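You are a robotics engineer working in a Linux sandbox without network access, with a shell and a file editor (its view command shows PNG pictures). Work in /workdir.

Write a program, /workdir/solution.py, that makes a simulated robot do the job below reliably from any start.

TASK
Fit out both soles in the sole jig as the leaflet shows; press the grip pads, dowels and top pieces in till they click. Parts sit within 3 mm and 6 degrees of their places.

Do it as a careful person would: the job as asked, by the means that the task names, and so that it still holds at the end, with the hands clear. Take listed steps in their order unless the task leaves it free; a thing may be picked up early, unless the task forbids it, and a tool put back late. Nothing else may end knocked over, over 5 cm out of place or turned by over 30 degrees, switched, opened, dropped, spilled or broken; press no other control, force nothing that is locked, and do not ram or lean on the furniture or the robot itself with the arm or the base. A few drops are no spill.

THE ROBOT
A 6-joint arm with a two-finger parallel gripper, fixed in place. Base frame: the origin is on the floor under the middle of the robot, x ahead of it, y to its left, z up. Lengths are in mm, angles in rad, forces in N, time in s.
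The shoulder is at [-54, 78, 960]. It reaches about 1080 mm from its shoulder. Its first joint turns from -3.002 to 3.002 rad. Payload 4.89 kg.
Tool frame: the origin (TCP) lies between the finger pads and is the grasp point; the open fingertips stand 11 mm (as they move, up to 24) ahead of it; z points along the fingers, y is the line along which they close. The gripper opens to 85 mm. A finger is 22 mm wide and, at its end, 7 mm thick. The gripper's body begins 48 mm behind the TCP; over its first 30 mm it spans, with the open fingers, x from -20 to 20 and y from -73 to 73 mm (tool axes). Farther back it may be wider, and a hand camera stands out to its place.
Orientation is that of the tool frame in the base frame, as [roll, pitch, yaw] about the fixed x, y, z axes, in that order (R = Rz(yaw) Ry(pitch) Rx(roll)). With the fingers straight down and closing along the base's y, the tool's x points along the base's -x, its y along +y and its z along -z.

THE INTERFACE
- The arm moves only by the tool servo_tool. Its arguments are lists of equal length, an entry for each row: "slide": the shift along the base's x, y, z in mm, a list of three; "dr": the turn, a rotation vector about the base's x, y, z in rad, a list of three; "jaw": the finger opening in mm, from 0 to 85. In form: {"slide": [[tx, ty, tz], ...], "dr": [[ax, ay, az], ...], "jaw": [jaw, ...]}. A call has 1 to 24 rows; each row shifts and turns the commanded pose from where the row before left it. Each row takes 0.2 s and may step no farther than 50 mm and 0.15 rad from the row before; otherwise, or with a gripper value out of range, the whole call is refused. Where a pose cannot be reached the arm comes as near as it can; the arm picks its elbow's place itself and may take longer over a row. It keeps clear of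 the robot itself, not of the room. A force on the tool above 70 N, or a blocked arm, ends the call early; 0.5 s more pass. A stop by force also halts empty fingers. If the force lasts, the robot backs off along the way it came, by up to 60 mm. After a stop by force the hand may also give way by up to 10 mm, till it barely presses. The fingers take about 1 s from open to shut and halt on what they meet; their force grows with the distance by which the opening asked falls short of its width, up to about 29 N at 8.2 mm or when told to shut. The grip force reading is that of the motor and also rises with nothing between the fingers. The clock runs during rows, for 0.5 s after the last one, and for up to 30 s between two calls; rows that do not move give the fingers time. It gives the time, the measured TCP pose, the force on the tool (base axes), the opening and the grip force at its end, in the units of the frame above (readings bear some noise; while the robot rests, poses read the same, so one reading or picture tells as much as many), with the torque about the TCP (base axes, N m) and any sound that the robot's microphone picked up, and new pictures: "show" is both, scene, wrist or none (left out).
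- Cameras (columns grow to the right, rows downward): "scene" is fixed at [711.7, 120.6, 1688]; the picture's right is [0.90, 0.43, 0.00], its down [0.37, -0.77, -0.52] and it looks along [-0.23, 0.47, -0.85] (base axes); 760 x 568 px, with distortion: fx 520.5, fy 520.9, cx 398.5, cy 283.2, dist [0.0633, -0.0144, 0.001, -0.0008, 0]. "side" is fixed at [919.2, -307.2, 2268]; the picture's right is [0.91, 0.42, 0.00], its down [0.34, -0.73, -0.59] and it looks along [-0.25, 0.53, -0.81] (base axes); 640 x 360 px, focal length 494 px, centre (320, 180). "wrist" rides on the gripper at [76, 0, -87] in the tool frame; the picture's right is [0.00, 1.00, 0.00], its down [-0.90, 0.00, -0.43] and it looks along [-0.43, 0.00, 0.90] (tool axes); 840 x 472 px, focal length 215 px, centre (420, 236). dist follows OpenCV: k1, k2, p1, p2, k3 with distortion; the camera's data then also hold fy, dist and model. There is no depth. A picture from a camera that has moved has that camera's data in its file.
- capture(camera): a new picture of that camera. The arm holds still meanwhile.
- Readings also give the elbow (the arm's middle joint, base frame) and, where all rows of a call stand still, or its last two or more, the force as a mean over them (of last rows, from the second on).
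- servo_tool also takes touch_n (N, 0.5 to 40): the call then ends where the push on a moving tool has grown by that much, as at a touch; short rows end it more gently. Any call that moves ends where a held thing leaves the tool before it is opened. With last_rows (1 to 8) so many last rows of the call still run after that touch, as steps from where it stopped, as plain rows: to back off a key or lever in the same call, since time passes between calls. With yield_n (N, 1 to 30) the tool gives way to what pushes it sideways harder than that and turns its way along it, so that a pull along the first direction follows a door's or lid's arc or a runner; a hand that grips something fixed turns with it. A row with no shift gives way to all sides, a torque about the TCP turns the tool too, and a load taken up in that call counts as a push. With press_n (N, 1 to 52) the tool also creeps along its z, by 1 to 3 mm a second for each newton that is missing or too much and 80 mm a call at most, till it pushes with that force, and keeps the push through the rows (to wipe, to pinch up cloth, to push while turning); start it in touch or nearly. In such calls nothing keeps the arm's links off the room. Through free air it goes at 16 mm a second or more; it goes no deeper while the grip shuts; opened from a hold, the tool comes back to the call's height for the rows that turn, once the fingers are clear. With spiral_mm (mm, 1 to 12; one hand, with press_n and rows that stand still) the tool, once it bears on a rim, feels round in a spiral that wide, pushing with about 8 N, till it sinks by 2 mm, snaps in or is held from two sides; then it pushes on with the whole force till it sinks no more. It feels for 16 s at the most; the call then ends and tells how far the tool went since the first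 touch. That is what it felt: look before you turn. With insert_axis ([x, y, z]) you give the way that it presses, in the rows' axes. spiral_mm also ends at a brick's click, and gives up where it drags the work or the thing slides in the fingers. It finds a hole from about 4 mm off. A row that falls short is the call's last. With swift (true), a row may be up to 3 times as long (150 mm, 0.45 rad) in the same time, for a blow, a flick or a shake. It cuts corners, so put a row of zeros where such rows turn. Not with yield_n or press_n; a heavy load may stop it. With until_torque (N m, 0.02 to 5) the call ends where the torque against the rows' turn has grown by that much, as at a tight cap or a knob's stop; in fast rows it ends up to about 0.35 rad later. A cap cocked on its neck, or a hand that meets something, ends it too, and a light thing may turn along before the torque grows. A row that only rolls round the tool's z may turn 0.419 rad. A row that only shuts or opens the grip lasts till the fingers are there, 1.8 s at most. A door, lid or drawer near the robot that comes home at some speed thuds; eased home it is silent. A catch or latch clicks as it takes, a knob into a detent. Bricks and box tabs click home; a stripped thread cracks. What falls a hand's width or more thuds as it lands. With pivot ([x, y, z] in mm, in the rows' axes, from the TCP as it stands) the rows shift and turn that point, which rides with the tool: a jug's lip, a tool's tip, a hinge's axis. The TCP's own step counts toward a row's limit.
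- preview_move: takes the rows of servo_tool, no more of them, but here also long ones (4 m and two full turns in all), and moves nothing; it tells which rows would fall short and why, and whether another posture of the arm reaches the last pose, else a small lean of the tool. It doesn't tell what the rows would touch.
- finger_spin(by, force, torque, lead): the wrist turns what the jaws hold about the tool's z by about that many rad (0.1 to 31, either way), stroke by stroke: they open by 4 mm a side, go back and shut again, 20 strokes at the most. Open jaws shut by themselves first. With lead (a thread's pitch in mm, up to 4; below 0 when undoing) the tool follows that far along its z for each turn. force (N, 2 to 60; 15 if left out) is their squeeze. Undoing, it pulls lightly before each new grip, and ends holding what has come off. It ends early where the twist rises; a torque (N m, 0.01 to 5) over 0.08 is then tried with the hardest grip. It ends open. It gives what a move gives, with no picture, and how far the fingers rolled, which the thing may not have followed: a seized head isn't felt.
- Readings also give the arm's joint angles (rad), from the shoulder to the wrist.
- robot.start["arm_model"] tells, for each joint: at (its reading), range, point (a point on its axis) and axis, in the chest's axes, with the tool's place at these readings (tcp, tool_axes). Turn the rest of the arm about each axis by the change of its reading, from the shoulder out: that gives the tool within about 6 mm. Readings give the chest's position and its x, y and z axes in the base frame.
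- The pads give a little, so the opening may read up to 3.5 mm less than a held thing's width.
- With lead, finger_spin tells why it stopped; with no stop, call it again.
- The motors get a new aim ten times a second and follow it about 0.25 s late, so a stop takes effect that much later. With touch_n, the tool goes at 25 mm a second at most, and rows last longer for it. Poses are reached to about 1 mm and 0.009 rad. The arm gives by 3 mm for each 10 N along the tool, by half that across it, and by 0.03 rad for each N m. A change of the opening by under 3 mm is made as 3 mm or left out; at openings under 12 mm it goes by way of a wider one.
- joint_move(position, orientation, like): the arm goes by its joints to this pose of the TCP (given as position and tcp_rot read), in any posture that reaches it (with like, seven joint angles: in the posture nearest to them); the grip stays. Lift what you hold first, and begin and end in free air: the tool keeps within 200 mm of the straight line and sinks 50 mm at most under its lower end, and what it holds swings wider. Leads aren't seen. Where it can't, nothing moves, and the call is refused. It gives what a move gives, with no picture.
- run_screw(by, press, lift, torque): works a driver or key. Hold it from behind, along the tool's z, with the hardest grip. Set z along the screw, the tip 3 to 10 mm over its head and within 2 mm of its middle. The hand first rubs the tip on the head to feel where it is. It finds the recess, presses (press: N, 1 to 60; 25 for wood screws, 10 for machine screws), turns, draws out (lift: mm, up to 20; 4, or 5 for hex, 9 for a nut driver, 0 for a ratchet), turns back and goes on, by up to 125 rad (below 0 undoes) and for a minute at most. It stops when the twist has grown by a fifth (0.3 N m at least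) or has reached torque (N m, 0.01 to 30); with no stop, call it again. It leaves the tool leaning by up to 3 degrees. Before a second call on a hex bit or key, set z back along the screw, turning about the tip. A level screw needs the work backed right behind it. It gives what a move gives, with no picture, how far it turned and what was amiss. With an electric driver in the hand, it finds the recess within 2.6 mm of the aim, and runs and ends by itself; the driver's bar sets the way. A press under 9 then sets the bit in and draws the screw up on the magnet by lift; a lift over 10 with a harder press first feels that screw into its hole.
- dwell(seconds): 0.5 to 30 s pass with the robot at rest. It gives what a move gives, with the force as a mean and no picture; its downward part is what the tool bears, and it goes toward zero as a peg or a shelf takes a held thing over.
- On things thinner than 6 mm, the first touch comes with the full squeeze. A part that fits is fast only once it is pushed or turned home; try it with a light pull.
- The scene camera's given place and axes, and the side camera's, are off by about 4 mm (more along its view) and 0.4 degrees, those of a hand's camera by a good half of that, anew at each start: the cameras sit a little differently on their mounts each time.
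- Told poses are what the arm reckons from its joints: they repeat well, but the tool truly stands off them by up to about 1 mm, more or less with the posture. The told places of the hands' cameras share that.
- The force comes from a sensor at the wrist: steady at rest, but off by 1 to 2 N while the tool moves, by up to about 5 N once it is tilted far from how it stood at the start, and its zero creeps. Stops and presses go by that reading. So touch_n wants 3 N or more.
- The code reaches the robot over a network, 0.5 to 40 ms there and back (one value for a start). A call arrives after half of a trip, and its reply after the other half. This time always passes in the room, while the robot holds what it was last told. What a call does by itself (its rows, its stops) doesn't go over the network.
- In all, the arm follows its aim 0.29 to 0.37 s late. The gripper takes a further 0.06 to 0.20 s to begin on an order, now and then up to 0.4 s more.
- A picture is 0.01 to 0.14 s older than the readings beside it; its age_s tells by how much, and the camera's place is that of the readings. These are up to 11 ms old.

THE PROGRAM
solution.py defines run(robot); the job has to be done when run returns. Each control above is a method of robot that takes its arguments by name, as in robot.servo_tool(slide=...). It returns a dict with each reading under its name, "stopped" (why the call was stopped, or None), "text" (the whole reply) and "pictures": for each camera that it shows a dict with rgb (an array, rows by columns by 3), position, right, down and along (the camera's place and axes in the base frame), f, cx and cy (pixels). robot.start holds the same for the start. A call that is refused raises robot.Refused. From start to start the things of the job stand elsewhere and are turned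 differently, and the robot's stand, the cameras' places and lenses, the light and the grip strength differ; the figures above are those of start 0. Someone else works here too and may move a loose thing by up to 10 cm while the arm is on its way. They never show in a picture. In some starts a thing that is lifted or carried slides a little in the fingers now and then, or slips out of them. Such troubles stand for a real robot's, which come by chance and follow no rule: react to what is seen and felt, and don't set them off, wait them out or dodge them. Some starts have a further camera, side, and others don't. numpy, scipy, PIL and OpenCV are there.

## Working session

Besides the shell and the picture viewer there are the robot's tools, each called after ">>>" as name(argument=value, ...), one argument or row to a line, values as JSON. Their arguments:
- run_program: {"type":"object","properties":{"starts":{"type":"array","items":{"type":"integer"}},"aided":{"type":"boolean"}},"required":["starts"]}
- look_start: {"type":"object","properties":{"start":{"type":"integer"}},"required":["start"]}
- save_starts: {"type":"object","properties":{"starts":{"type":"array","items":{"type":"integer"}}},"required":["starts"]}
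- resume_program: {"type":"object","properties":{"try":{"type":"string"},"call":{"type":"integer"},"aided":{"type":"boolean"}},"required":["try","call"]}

Start 0 reads:
time_s: 0.0
position: [245.0, 510.1, 1069.1]
tcp_rot: [-3.14, 0.0, -3.141]
ft_force: [0.0, 0.0, 0.0]
ft_torque: [0.0, 0.0, 0.0]
gripper_width: 85.0
grasp_force: 0.1
joint angles: [0.974, 0.096, 0.0, 1.66, 1.754, 1.571, 0.972]
elbow: [77.1, 37.9, 1382.8]
chest position: [0.0, 0.0, 960.1]
chest axes: [[1.0, 0.0, 0.0], [0.0, 1.0, 0.0], [0.0, 0.0, 1.0]]
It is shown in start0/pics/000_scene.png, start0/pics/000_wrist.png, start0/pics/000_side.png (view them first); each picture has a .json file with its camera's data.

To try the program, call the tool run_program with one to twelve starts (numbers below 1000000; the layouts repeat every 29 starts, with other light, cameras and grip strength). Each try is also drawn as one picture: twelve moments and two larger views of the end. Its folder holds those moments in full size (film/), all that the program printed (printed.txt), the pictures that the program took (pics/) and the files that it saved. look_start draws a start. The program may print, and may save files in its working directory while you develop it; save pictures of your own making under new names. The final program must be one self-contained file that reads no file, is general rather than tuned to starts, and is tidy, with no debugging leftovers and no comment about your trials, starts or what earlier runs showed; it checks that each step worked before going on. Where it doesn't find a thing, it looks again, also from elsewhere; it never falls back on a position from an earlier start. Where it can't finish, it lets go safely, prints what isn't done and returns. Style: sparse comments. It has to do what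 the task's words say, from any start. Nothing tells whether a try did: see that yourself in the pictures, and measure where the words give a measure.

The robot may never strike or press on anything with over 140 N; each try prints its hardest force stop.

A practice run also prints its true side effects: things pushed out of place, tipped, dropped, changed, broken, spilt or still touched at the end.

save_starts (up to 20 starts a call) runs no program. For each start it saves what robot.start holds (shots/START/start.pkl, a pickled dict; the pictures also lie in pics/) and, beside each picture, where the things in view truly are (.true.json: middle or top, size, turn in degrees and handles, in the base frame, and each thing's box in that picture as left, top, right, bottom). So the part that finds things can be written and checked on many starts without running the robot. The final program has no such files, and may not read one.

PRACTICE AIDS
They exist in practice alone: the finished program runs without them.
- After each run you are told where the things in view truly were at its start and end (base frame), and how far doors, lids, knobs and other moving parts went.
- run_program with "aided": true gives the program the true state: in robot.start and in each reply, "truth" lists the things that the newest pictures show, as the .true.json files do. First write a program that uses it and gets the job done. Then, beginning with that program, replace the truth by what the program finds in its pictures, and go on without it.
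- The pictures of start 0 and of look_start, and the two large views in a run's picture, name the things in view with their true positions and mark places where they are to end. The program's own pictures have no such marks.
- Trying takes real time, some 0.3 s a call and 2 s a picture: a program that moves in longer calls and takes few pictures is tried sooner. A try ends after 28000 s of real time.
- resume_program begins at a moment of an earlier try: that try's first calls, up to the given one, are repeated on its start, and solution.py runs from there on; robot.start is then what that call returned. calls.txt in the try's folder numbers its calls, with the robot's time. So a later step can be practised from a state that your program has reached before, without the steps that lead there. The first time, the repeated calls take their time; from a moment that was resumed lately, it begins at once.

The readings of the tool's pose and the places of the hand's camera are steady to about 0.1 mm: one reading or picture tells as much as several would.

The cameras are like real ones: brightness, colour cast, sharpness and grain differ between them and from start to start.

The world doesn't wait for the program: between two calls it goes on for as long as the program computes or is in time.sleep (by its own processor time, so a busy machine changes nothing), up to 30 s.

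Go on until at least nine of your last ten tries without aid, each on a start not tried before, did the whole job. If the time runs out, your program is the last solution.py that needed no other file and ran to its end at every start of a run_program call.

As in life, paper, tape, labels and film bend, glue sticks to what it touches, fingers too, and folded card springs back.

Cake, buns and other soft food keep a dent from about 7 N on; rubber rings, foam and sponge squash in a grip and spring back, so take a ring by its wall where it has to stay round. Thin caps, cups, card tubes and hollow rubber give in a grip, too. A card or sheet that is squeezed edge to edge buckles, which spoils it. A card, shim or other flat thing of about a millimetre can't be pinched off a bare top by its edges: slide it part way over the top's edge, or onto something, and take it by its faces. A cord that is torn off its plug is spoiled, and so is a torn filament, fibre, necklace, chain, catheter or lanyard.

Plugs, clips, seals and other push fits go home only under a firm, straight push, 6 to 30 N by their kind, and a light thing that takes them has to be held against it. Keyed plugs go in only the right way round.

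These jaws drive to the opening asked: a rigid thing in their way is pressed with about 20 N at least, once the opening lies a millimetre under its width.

```bash
cd /workdir; ls -laR . | head -50; cat start0/pics/*.json
```

```text
.:
total 16
drwxr-xr-x  4 agent agent 4096 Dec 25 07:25 .
drwxr-xr-x 22 root  root  4096 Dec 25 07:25 ..
drwxr-xr-x  2 agent agent 4096 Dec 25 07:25 pics
drwxr-xr-x  3 agent agent 4096 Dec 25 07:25 start0

./pics:
total 8
drwxr-xr-x 2 agent agent 4096 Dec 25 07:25 .
drwxr-xr-x 4 agent agent 4096 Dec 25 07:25 ..

./start0:
total 12
drwxr-xr-x 3 agent agent 4096 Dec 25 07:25 .
drwxr-xr-x 4 agent agent 4096 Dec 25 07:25 ..
drwxr-xr-x 2 agent agent 4096 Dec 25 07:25 pics

./start0/pics:
total 1500
drwxr-xr-x 2 agent agent   4096 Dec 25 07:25 .
drwxr-xr-x 3 agent agent   4096 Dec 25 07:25 ..
-rw-r--r-- 1 agent agent    272 Jan  1  1970 000_scene.json
-rw-r--r-- 1 agent agent 555781 Jan  1  1970 000_scene.png
-rw-r--r-- 1 agent agent    196 Jan  1  1970 000_side.json
-rw-r--r-- 1 agent agent 354708 Jan  1  1970 000_side.png
-rw-r--r-- 1 agent agent    195 Jan  1  1970 000_wrist.json
-rw-r--r-- 1 agent agent 601368 Jan  1  1970 000_wrist.png
{"position": [711.7, 120.6, 1688.0], "right": [0.9009, 0.4341, 0.0], "down": [0.3705, -0.7689, -0.521], "along": [-0.2262, 0.4694, -0.8535], "f": 520.5, "cx": 398.5, "cy": 283.2, "fy": 520.9, "dist": [0.0633, -0.0144, 0.001, -0.0008, 0], "model": "radial", "age_s": 0.093}{"position": [919.2, -307.2, 2268.0], "right": [0.9054, 0.4246, 0.0], "down": [0.3435, -0.7325, -0.5877], "along": [-0.2495, 0.5321, -0.8091], "f": 494.5, "cx": 320.0, "cy": 180.0, "age_s": 0.097}{"position": [169.6, 510.5, 1155.2], "right": [-0.0016, 1.0, -0.0021], "down": [0.9023, 0.0024, 0.4311], "along": [0.4311, -0.0012, -0.9023], "f": 215.3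, "cx": 420.0, "cy": 236.0, "age_s": 0.094}
```

View /workdir/start0/pics/000_scene.png

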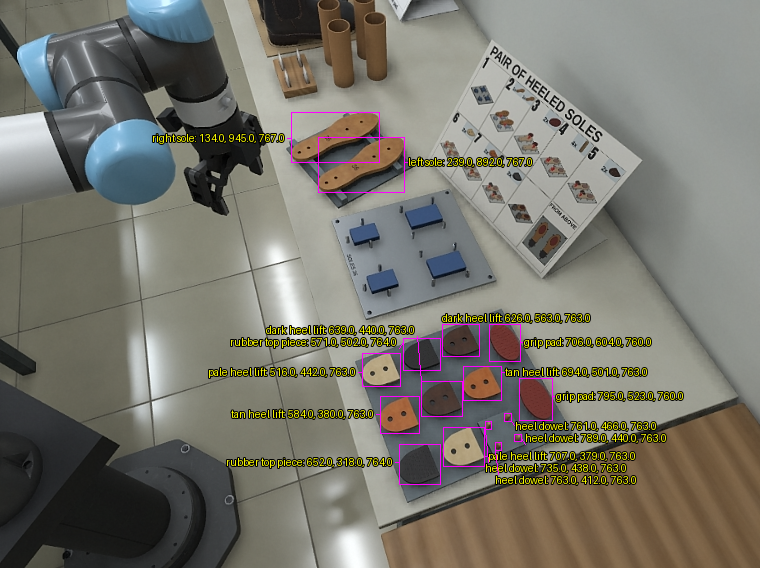

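View /workdir/start0/pics/000_wrist.png

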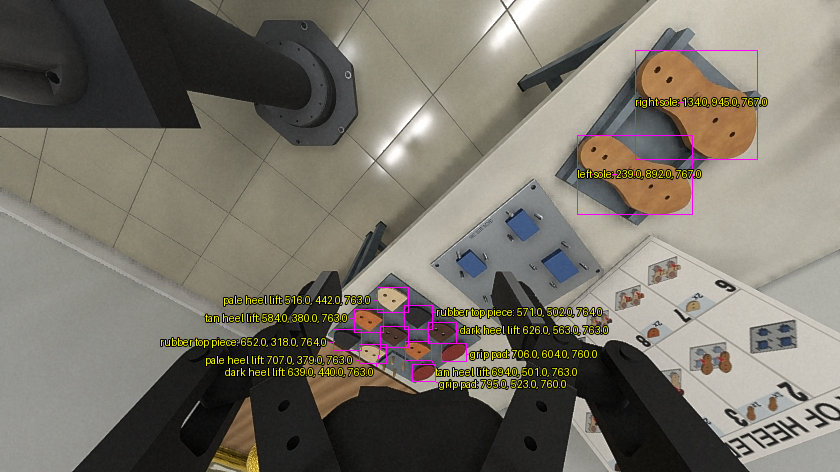

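View /workdir/start0/pics/000_side.png

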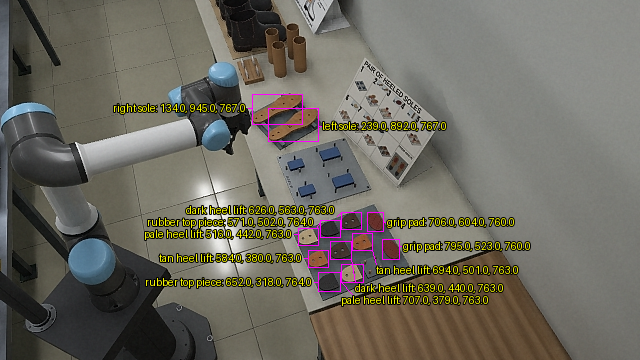

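>>> save_starts(
  starts=[0,1,2,3,4,5,6,7,8,9,10,11,12,13,14],
)

```text
shots/0: start.pkl, pics/000_scene.true.json, pics/000_wrist.true.json, pics/000_side.true.json
shots/1: start.pkl, pics/000_scene.true.json, pics/000_wrist.true.json, pics/000_side.true.json
shots/2: start.pkl, pics/000_scene.true.json, pics/000_wrist.true.json, pics/000_side.true.json
shots/3: start.pkl, pics/000_scene.true.json, pics/000_wrist.true.json, pics/000_side.true.json
shots/4: start.pkl, pics/000_scene.true.json, pics/000_wrist.true.json, pics/000_side.true.json
shots/5: start.pkl, pics/000_scene.true.json, pics/000_wrist.true.json, pics/000_side.true.json
shots/6: start.pkl, pics/000_scene.true.json, pics/000_wrist.true.json, pics/000_side.true.json
shots/7: start.pkl, pics/000_scene.true.json, pics/000_wrist.true.json, pics/000_side.true.json
shots/8: start.pkl, pics/000_scene.true.json, pics/000_wrist.true.json, pics/000_side.true.json
shots/9: start.pkl, pics/000_scene.true.json, pics/000_wrist.true.json, pics/000_side.true.json
shots/10: start.pkl, pics/000_scene.true.json, pics/000_wrist.true.json, pics/000_side.true.json
shots/11: start.pkl, pics/000_scene.true.json, pics/000_wrist.true.json, pics/000_side.true.json
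shots/12: start.pkl, pics/000_scene.true.json, pics/000_wrist.true.json, pics/000_side.true.json
shots/13: start.pkl, pics/000_scene.true.json, pics/000_wrist.true.json, pics/000_side.true.json
shots/14: start.pkl, pics/000_scene.true.json, pics/000_wrist.true.json, pics/000_side.true.json
```

```bash
cd /workdir; nproc; free -g; python3 -c "import cv2, scipy, numpy, sys; print(cv2.__version__, scipy.__version__, numpy.__version__, sys.version)"; pip list 2>/dev/null
```

```text
2
               total        used        free      shared  buff/cache   available
Mem:               3           0           3           0           0           3
Swap:              0           0           0
4.12.0 1.16.1 2.3.5 3.13.15 (main, Aug  5 2026, 12:25:43) [GCC 15.3.0]
```

>>> save_starts(
  starts=[15,16,17,18,19,20,21,22,23,24,25,26,27,28],
)

```text
shots/15: start.pkl, pics/000_scene.true.json, pics/000_wrist.true.json, pics/000_side.true.json
shots/16: start.pkl, pics/000_scene.true.json, pics/000_wrist.true.json, pics/000_side.true.json
shots/17: start.pkl, pics/000_scene.true.json, pics/000_wrist.true.json, pics/000_side.true.json
shots/18: start.pkl, pics/000_scene.true.json, pics/000_wrist.true.json, pics/000_side.true.json
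shots/19: start.pkl, pics/000_scene.true.json, pics/000_wrist.true.json, pics/000_side.true.json
shots/20: start.pkl, pics/000_scene.true.json, pics/000_wrist.true.json, pics/000_side.true.json
shots/21: start.pkl, pics/000_scene.true.json, pics/000_wrist.true.json, pics/000_side.true.json
shots/22: start.pkl, pics/000_scene.true.json, pics/000_wrist.true.json, pics/000_side.true.json
shots/23: start.pkl, pics/000_scene.true.json, pics/000_wrist.true.json, pics/000_side.true.json
shots/24: start.pkl, pics/000_scene.true.json, pics/000_wrist.true.json, pics/000_side.true.json
shots/25: start.pkl, pics/000_scene.true.json, pics/000_wrist.true.json, pics/000_side.true.json
shots/26: start.pkl, pics/000_scene.true.json, pics/000_wrist.true.json, pics/000_side.true.json
shots/27: start.pkl, pics/000_scene.true.json, pics/000_wrist.true.json, pics/000_side.true.json
shots/28: start.pkl, pics/000_scene.true.json, pics/000_wrist.true.json, pics/000_side.true.json
```

```bash
cd /workdir; ls shots/0 shots/0/pics; cat shots/0/pics/000_scene.true.json; echo; python3 -c "
import pickle
s=pickle.load(open('shots/0/start.pkl','rb'))
for k,v in s.items():
    if k=='pictures':
        for c,p in v.items():
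            print(c,{a:(b if a!='rgb' else b.shape) for a,b in p.items()})
    else: print(k,repr(v))
"
```

```text
shots/0:
pics
start.pkl

shots/0/pics:
000_scene.json
000_scene.png
000_scene.true.json
000_side.json
000_side.png
000_side.true.json
000_wrist.json
000_wrist.png
000_wrist.true.json
{"time_s": 0.0, "things": [{"name": "left sole", "centre": [239.0, 892.0, 767.0], "size": [245.0, 82.0, 10.0], "yaw": 63.0, "tilt": 0, "foot_top_z": [762.0, 772.0], "box": [318, 137, 404, 192]}, {"name": "dark heel lift", "centre": [639.0, 440.0, 763.0], "size": [64.0, 57.0, 6.0], "yaw": 48.0, "tilt": 0, "foot_top_z": [760.0, 766.0], "box": [421, 381, 462, 416]}, {"name": "pale heel lift", "centre": [516.0, 442.0, 763.0], "size": [63.0, 56.0, 6.0], "yaw": 48.0, "tilt": 0, "foot_top_z": [760.0, 766.0], "box": [362, 353, 400, 386]}, {"name": "tan heel lift", "centre": [694.0, 501.0, 763.0], "size": [62.0, 55.0, 6.0], "yaw": 48.0, "tilt": 0, "foot_top_z": [760.0, 766.0], "box": [463, 366, 501, 400]}, {"name": "right sole", "centre": [134.0, 945.0, 767.0], "size": [245.0, 82.0, 10.0], "yaw": 63.0, "tilt": 0, "foot_top_z": [762.0, 772.0], "box": [291, 112, 379, 162]}, {"name": "dark heel lift", "centre": [626.0, 563.0, 763.0], "size": [64.0, 57.0, 6.0], "yaw": 48.0, "tilt": 0, "foot_top_z": [760.0, 766.0], "box": [442, 324, 479, 356]}, {"name": "pale heel lift", "centre": [707.0, 379.0, 763.0], "size": [63.0, 56.0, 6.0], "yaw": 48.0, "tilt": 0, "foot_top_z": [760.0, 766.0], "box": [443, 427, 484, 466]}, {"name": "tan heel lift", "centre": [584.0, 380.0, 763.0], "size": [62.0, 55.0, 6.0], "yaw": 48.0, "tilt": 0, "foot_top_z": [760.0, 766.0], "box": [380, 396, 419, 433]}, {"name": "heel dowel", "centre": [735.0, 438.0, 763.0], "size": [8.0, 8.0, 29.0], "yaw": -42.0, "tilt": 0, "foot_top_z":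 [748.0, 777.0], "box": [485, 421, 491, 429]}, {"name": "heel dowel", "centre": [761.0, 466.0, 763.0], "size": [8.0, 8.0, 29.0], "yaw": -42.0, "tilt": 0, "foot_top_z": [748.0, 777.0], "box": [504, 413, 511, 421]}, {"name": "rubber top piece", "centre": [652.0, 318.0, 764.0], "size": [62.0, 55.0, 9.0], "yaw": 48.0, "tilt": 0, "foot_top_z": [760.0, 769.0], "box": [399, 444, 440, 484]}, {"name": "grip pad", "centre": [706.0, 604.0, 760.0], "size": [80.0, 50.0, 12.0], "yaw": -42.0, "tilt": 0, "foot_top_z": [754.0, 766.0], "box": [489, 324, 520, 361]}, {"name": "heel dowel", "centre": [763.0, 412.0, 763.0], "size": [8.0, 8.0, 29.0], "yaw": -42.0, "tilt": 0, "foot_top_z": [748.0, 777.0], "box": [495, 442, 501, 450]}, {"name": "heel dowel", "centre": [789.0, 440.0, 763.0], "size": [8.0, 8.0, 29.0], "yaw": -42.0, "tilt": 0, "foot_top_z": [748.0, 777.0], "box": [514, 434, 521, 441]}, {"name": "rubber top piece", "centre": [571.0, 502.0, 764.0], "size": [62.0, 55.0, 9.0], "yaw": 48.0, "tilt": 0, "foot_top_z": [760.0, 769.0], "box": [403, 338, 440, 370]}, {"name": "grip pad", "centre": [795.0, 523.0, 760.0], "size": [80.0, 50.0, 12.0], "yaw": -42.0, "tilt": 0, "foot_top_z": [754.0, 766.0], "box": [519, 378, 552, 420]}]}
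stopped None
text 'time_s: 0.0\nposition: [245.0, 510.1, 1069.1]\ntcp_rot: [-3.14, 0.0, -3.141]\nft_force: [0.0, 0.0, 0.0]\nft_torque: [0.0, 0.0, 0.0]\ngripper_width: 85.0\ngrasp_force: 0.1\njoint angles: [0.974, 0.096, 0.0, 1.66, 1.754, 1.571, 0.972]\nelbow: [77.1, 37.9, 1382.8]\nchest position: [0.0, 0.0, 960.1]\nchest axes: [[1.0, 0.0, 0.0], [0.0, 1.0, 0.0], [0.0, 0.0, 1.0]]'
time_s 0.0
position [245.0, 510.1, 1069.1]
tcp_rot [-3.14, 0.0, -3.141]
ft_force [0.0, 0.0, 0.0]
ft_torque [0.0, 0.0, 0.0]
gripper_width 85.0
grasp_force 0.1
joint angles [0.974, 0.096, 0.0, 1.66, 1.754, 1.571, 0.972]
elbow [77.1, 37.9, 1382.8]
chest position [0.0, 0.0, 960.1]
chest axes [[1.0, 0.0, 0.0], [0.0, 1.0, 0.0], [0.0, 0.0, 1.0]]
scene {'position': array([ 711.7,  120.6, 1688. ]), 'right': array([0.9009, 0.4341, 0.    ]), 'down': array([ 0.3705, -0.7689, -0.521 ]), 'along': array([-0.2262,  0.4694, -0.8535]), 'f': 520.5, 'cx': 398.5, 'cy': 283.2, 'fy': 520.9, 'dist': array([ 0.0633, -0.0144,  0.001 , -0.0008,  0.    ]), 'model': 'radial', 'age_s': 0.093, 'rgb': (568, 760, 3)}
wrist {'position': array([ 169.6,  510.5, 1155.2]), 'right': array([-0.0016,  1.    , -0.0021]), 'down': array([0.9023, 0.0024, 0.4311]), 'along': array([ 0.4311, -0.0012, -0.9023]), 'f': 215.3, 'cx': 420.0, 'cy': 236.0, 'age_s': 0.094, 'rgb': (472, 840, 3)}
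side {'position': array([ 919.2, -307.2, 2268. ]), 'right': array([0.9054, 0.4246, 0.    ]), 'down': array([ 0.3435, -0.7325, -0.5877]), 'along': array([-0.2495,  0.5321, -0.8091]), 'f': 494.5, 'cx': 320.0, 'cy': 180.0, 'age_s': 0.097, 'rgb': (360, 640, 3)}
arm_model {'at': [0.97372, 0.09599, 0.0, 1.65894, 1.75388, 1.5708, 0.97302], 'range': [[-2.96706, 2.96706], [-1.65806, 1.95477], [0.0, 0.0], [0.03491, 2.86234], [-1.15192, 4.76475], [-2.96706, 2.96706], [-3.05433, 3.05433]], 'point': [[60.0, 0.0, 0.0], [-54.1, 77.6, 0.0], [-54.1, 77.6, 0.0], [77.1, 37.6, 423.0], [293.8, 356.3, 351.2], [188.8, 427.7, 351.2], [244.9, 510.3, 251.1]], 'axis': [[0.0, 0.0, 1.0], [-0.827, 0.5623, 0.0], [0.0, 0.0, 0.0], [-0.827, 0.5623, 0.0], [0.827, -0.5623, 0.0], [-0.5623, -0.827, 0.0012], [-0.0006, -0.001, -1.0]], 'slides': [False, False, False, False, False, False, False], 'tcp': [244.9, 510.2, 109.1], 'tool_axes': [[-1.0, -0.0007, 0.0006], [-0.0007, 1.0, -0.001], [-0.0006, -0.001, -1.0]]}
```

```bash
cd /workdir; mkdir -p v; cat > mont.py <<'E'
import pickle, numpy as np, cv2,sys
def load(i): return pickle.load(open(f'shots/{i}/start.pkl','rb'))
for g in range(0,29,6):
    ims=[]
    for i in range(g,g+6):
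        if i>=29: ims.append(np.zeros((568,760,3),np.uint8)); continue
        im=load(i)['pictures']['scene']['rgb'].copy()
        im=cv2.resize(im,(760,568))
        cv2.putText(im,str(i),(10,30),0,1,(255,255,0),2)
        ims.append(im)
    M=np.vstack([np.hstack(ims[:3]),np.hstack(ims[3:])])
    cv2.imwrite(f'v/m{g}.png',M[...,::-1])
for i in range(29):
    s=load(i); p=s['pictures']
    print(i,s['position'],s['tcp_rot'],s['chest position'],p['scene']['rgb'].shape,p['scene']['position'],round(p['scene']['f']),p['wrist']['rgb'].shape,p['wrist']['f'],'dist' in p['wrist'],list(p))
E
python3 mont.py
```

```text
0 [245.0, 510.1, 1069.1] [-3.14, 0.0, -3.141] [0.0, 0.0, 960.1] (568, 760, 3) [ 711.7  120.6 1688. ] 520 (472, 840, 3) 215.3 False ['scene', 'wrist', 'side']
1 [66.3, 454.0, 1060.6] [-3.14, 0.0, 3.142] [0.0, 0.1, 960.0] (568, 760, 3) [ 438.7  -94.5 1618.2] 641 (472, 840, 3) 215.3 False ['scene', 'wrist', 'side']
2 [365.2, 404.0, 1005.3] [-3.141, 0.0, -3.142] [0.0, -0.1, 960.0] (568, 760, 3) [ 342.4 -392.5 2298.9] 775 (472, 840, 3) 215.3 False ['scene', 'wrist', 'side']
3 [48.5, 523.6, 1003.0] [-3.141, 0.002, -3.141] [0.0, 0.0, 960.1] (568, 760, 3) [ 419.   -13.2 1634.2] 619 (472, 840, 3) 215.3 False ['scene', 'wrist', 'side']
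4 [553.5, 85.1, 1023.3] [-3.142, 0.0, 3.141] [-0.1, 0.1, 960.0] (568, 760, 3) [-480.   852.7 1878. ] 741 (472, 840, 3) 215.3 False ['scene', 'wrist', 'side']
5 [166.9, 493.8, 1073.5] [3.141, -0.002, -3.14] [0.2, 0.1, 960.0] (568, 760, 3) [ 395.9  -37.7 1586.4] 716 (472, 840, 3) 215.3 False ['scene', 'wrist', 'side']
6 [182.0, 403.1, 1004.8] [3.141, 0.0, 3.141] [-0.1, -0.1, 960.1] (568, 760, 3) [ 668.6 -133.8 1434.5] 596 (472, 840, 3) 215.3 False ['scene', 'wrist', 'side']
7 [354.7, 316.5, 1001.8] [3.142, 0.0, 3.142] [0.2, 0.1, 960.0] (568, 760, 3) [ 588.5   58.7 1568.4] 559 (472, 840, 3) 215.3 False ['scene', 'wrist', 'side']
8 [321.5, 513.3, 1047.8] [3.142, 0.0, 3.141] [-0.1, 0.1, 960.0] (568, 760, 3) [ 678.7  -12.7 1624.3] 579 (472, 840, 3) 215.3 False ['scene', 'wrist', 'side']
9 [502.6, 224.3, 1071.3] [-3.141, 0.002, 3.142] [-0.0, -0.1, 960.2] (568, 760, 3) [-568.8  834.7 1777.9] 735 (472, 840, 3) 215.3 False ['scene', 'wrist', 'side']
10 [110.8, 551.5, 1046.1] [-3.141, 0.0, -3.141] [-0.1, -0.1, 960.1] (568, 760, 3) [ 477.9   18.3 1628. ] 572 (472, 840, 3) 215.3 False ['scene', 'wrist', 'side']
11 [553.2, 85.5, 1077.2] [3.141, -0.002, -3.14] [0.2, 0.0, 959.9] (568, 760, 3) [-816.6  603.4 1641.9] 775 (472, 840, 3) 215.3 False ['scene', 'wrist', 'side']
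12 [541.6, 142.7, 994.3] [3.14, -0.002, -3.14] [0.2, 0.0, 959.9] (568, 760, 3) [-445.6  753.2 1430.3] 628 (472, 840, 3) 215.3 False ['scene', 'wrist', 'side']
13 [416.4, 314.3, 1061.7] [3.142, 0.0, 3.141] [-0.0, -0.1, 959.8] (568, 760, 3) [-485.4 1299.6 1620.6] 773 (472, 840, 3) 215.3 False ['scene', 'wrist', 'side']
14 [126.9, 582.4, 1018.3] [-3.141, 0.0, -3.142] [0.1, -0.1, 959.9] (568, 760, 3) [ 588.    -7.  1574.5] 581 (472, 840, 3) 215.3 False ['scene', 'wrist', 'side']
15 [315.1, 331.4, 1082.4] [-3.142, -0.004, 3.136] [-0.1, -0.0, 960.0] (568, 760, 3) [-576.1  673.5 1772.3] 769 (472, 840, 3) 215.3 False ['scene', 'wrist', 'side']
16 [383.8, 301.4, 1013.4] [-3.141, -0.002, -3.14] [0.1, -0.1, 959.8] (568, 760, 3) [ 850.1 -405.5 1637. ] 775 (472, 840, 3) 215.3 False ['scene', 'wrist', 'side']
17 [174.8, 506.3, 1084.2] [-3.141, 0.002, 3.142] [-0.0, -0.1, 960.0] (568, 760, 3) [ 402.    13.8 1617.8] 629 (472, 840, 3) 215.3 False ['scene', 'wrist', 'side']
18 [424.8, 350.6, 1008.3] [3.142, 0.0, -3.141] [0.1, -0.0, 959.9] (568, 760, 3) [ 546.2  793.1 1858.8] 663 (472, 840, 3) 215.3 False ['scene', 'wrist', 'side']
19 [526.5, 212.7, 1009.3] [3.142, 0.0, 3.141] [-0.1, 0.0, 960.0] (568, 760, 3) [-548.   872.7 1849.1] 748 (472, 840, 3) 215.3 False ['scene', 'wrist', 'side']
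20 [547.2, 119.5, 997.8] [3.141, 0.0, -3.14] [0.0, 0.2, 960.0] (568, 760, 3) [-709.7  734.7 1679.6] 775 (472, 840, 3) 215.3 False ['scene', 'wrist', 'side']
21 [421.4, 259.0, 1081.0] [3.142, -0.002, 3.138] [-0.1, -0.2, 960.0] (568, 760, 3) [ 608.3   85.  1660.5] 543 (472, 840, 3) 215.3 False ['scene', 'wrist', 'side']
22 [526.3, 193.3, 1069.4] [-3.141, 0.002, -3.14] [-0.1, 0.0, 960.2] (568, 760, 3) [-719.7  828.1 1663. ] 775 (472, 840, 3) 215.3 False ['scene', 'wrist', 'side']
23 [43.9, 581.7, 1058.5] [-3.142, 0.0, 3.142] [0.2, 0.1, 959.9] (568, 760, 3) [ 465.8   85.  1650.3] 603 (472, 840, 3) 215.3 False ['scene', 'wrist', 'side']
24 [409.7, 385.7, 1000.5] [3.142, 0.0, 3.142] [0.0, -0.1, 959.9] (568, 760, 3) [ 390.3  337.  1814.4] 502 (472, 840, 3) 215.3 False ['scene', 'wrist', 'side']
25 [609.5, 166.8, 1081.2] [3.142, 0.0, -3.14] [0.1, 0.0, 960.0] (568, 760, 3) [-290.4  719.4 1687.4] 514 (472, 840, 3) 215.3 False ['scene', 'wrist', 'side']
26 [515.4, 372.3, 1017.6] [3.142, 0.0, -3.14] [0.0, -0.1, 959.9] (568, 760, 3) [ 500.7  712.3 1875.7] 637 (472, 840, 3) 215.3 False ['scene', 'wrist', 'side']
27 [584.3, 48.8, 1046.4] [3.142, 0.0, -3.141] [0.1, -0.0, 959.9] (568, 760, 3) [-280.5  600.6 1613.5] 638 (472, 840, 3) 215.3 False ['scene', 'wrist', 'side']
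28 [428.1, 337.4, 1048.3] [3.142, 0.0, -3.14] [0.1, 0.0, 959.9] (568, 760, 3) [-412.1  894.2 1871.9] 713 (472, 840, 3) 215.3 False ['scene', 'wrist', 'side']
```

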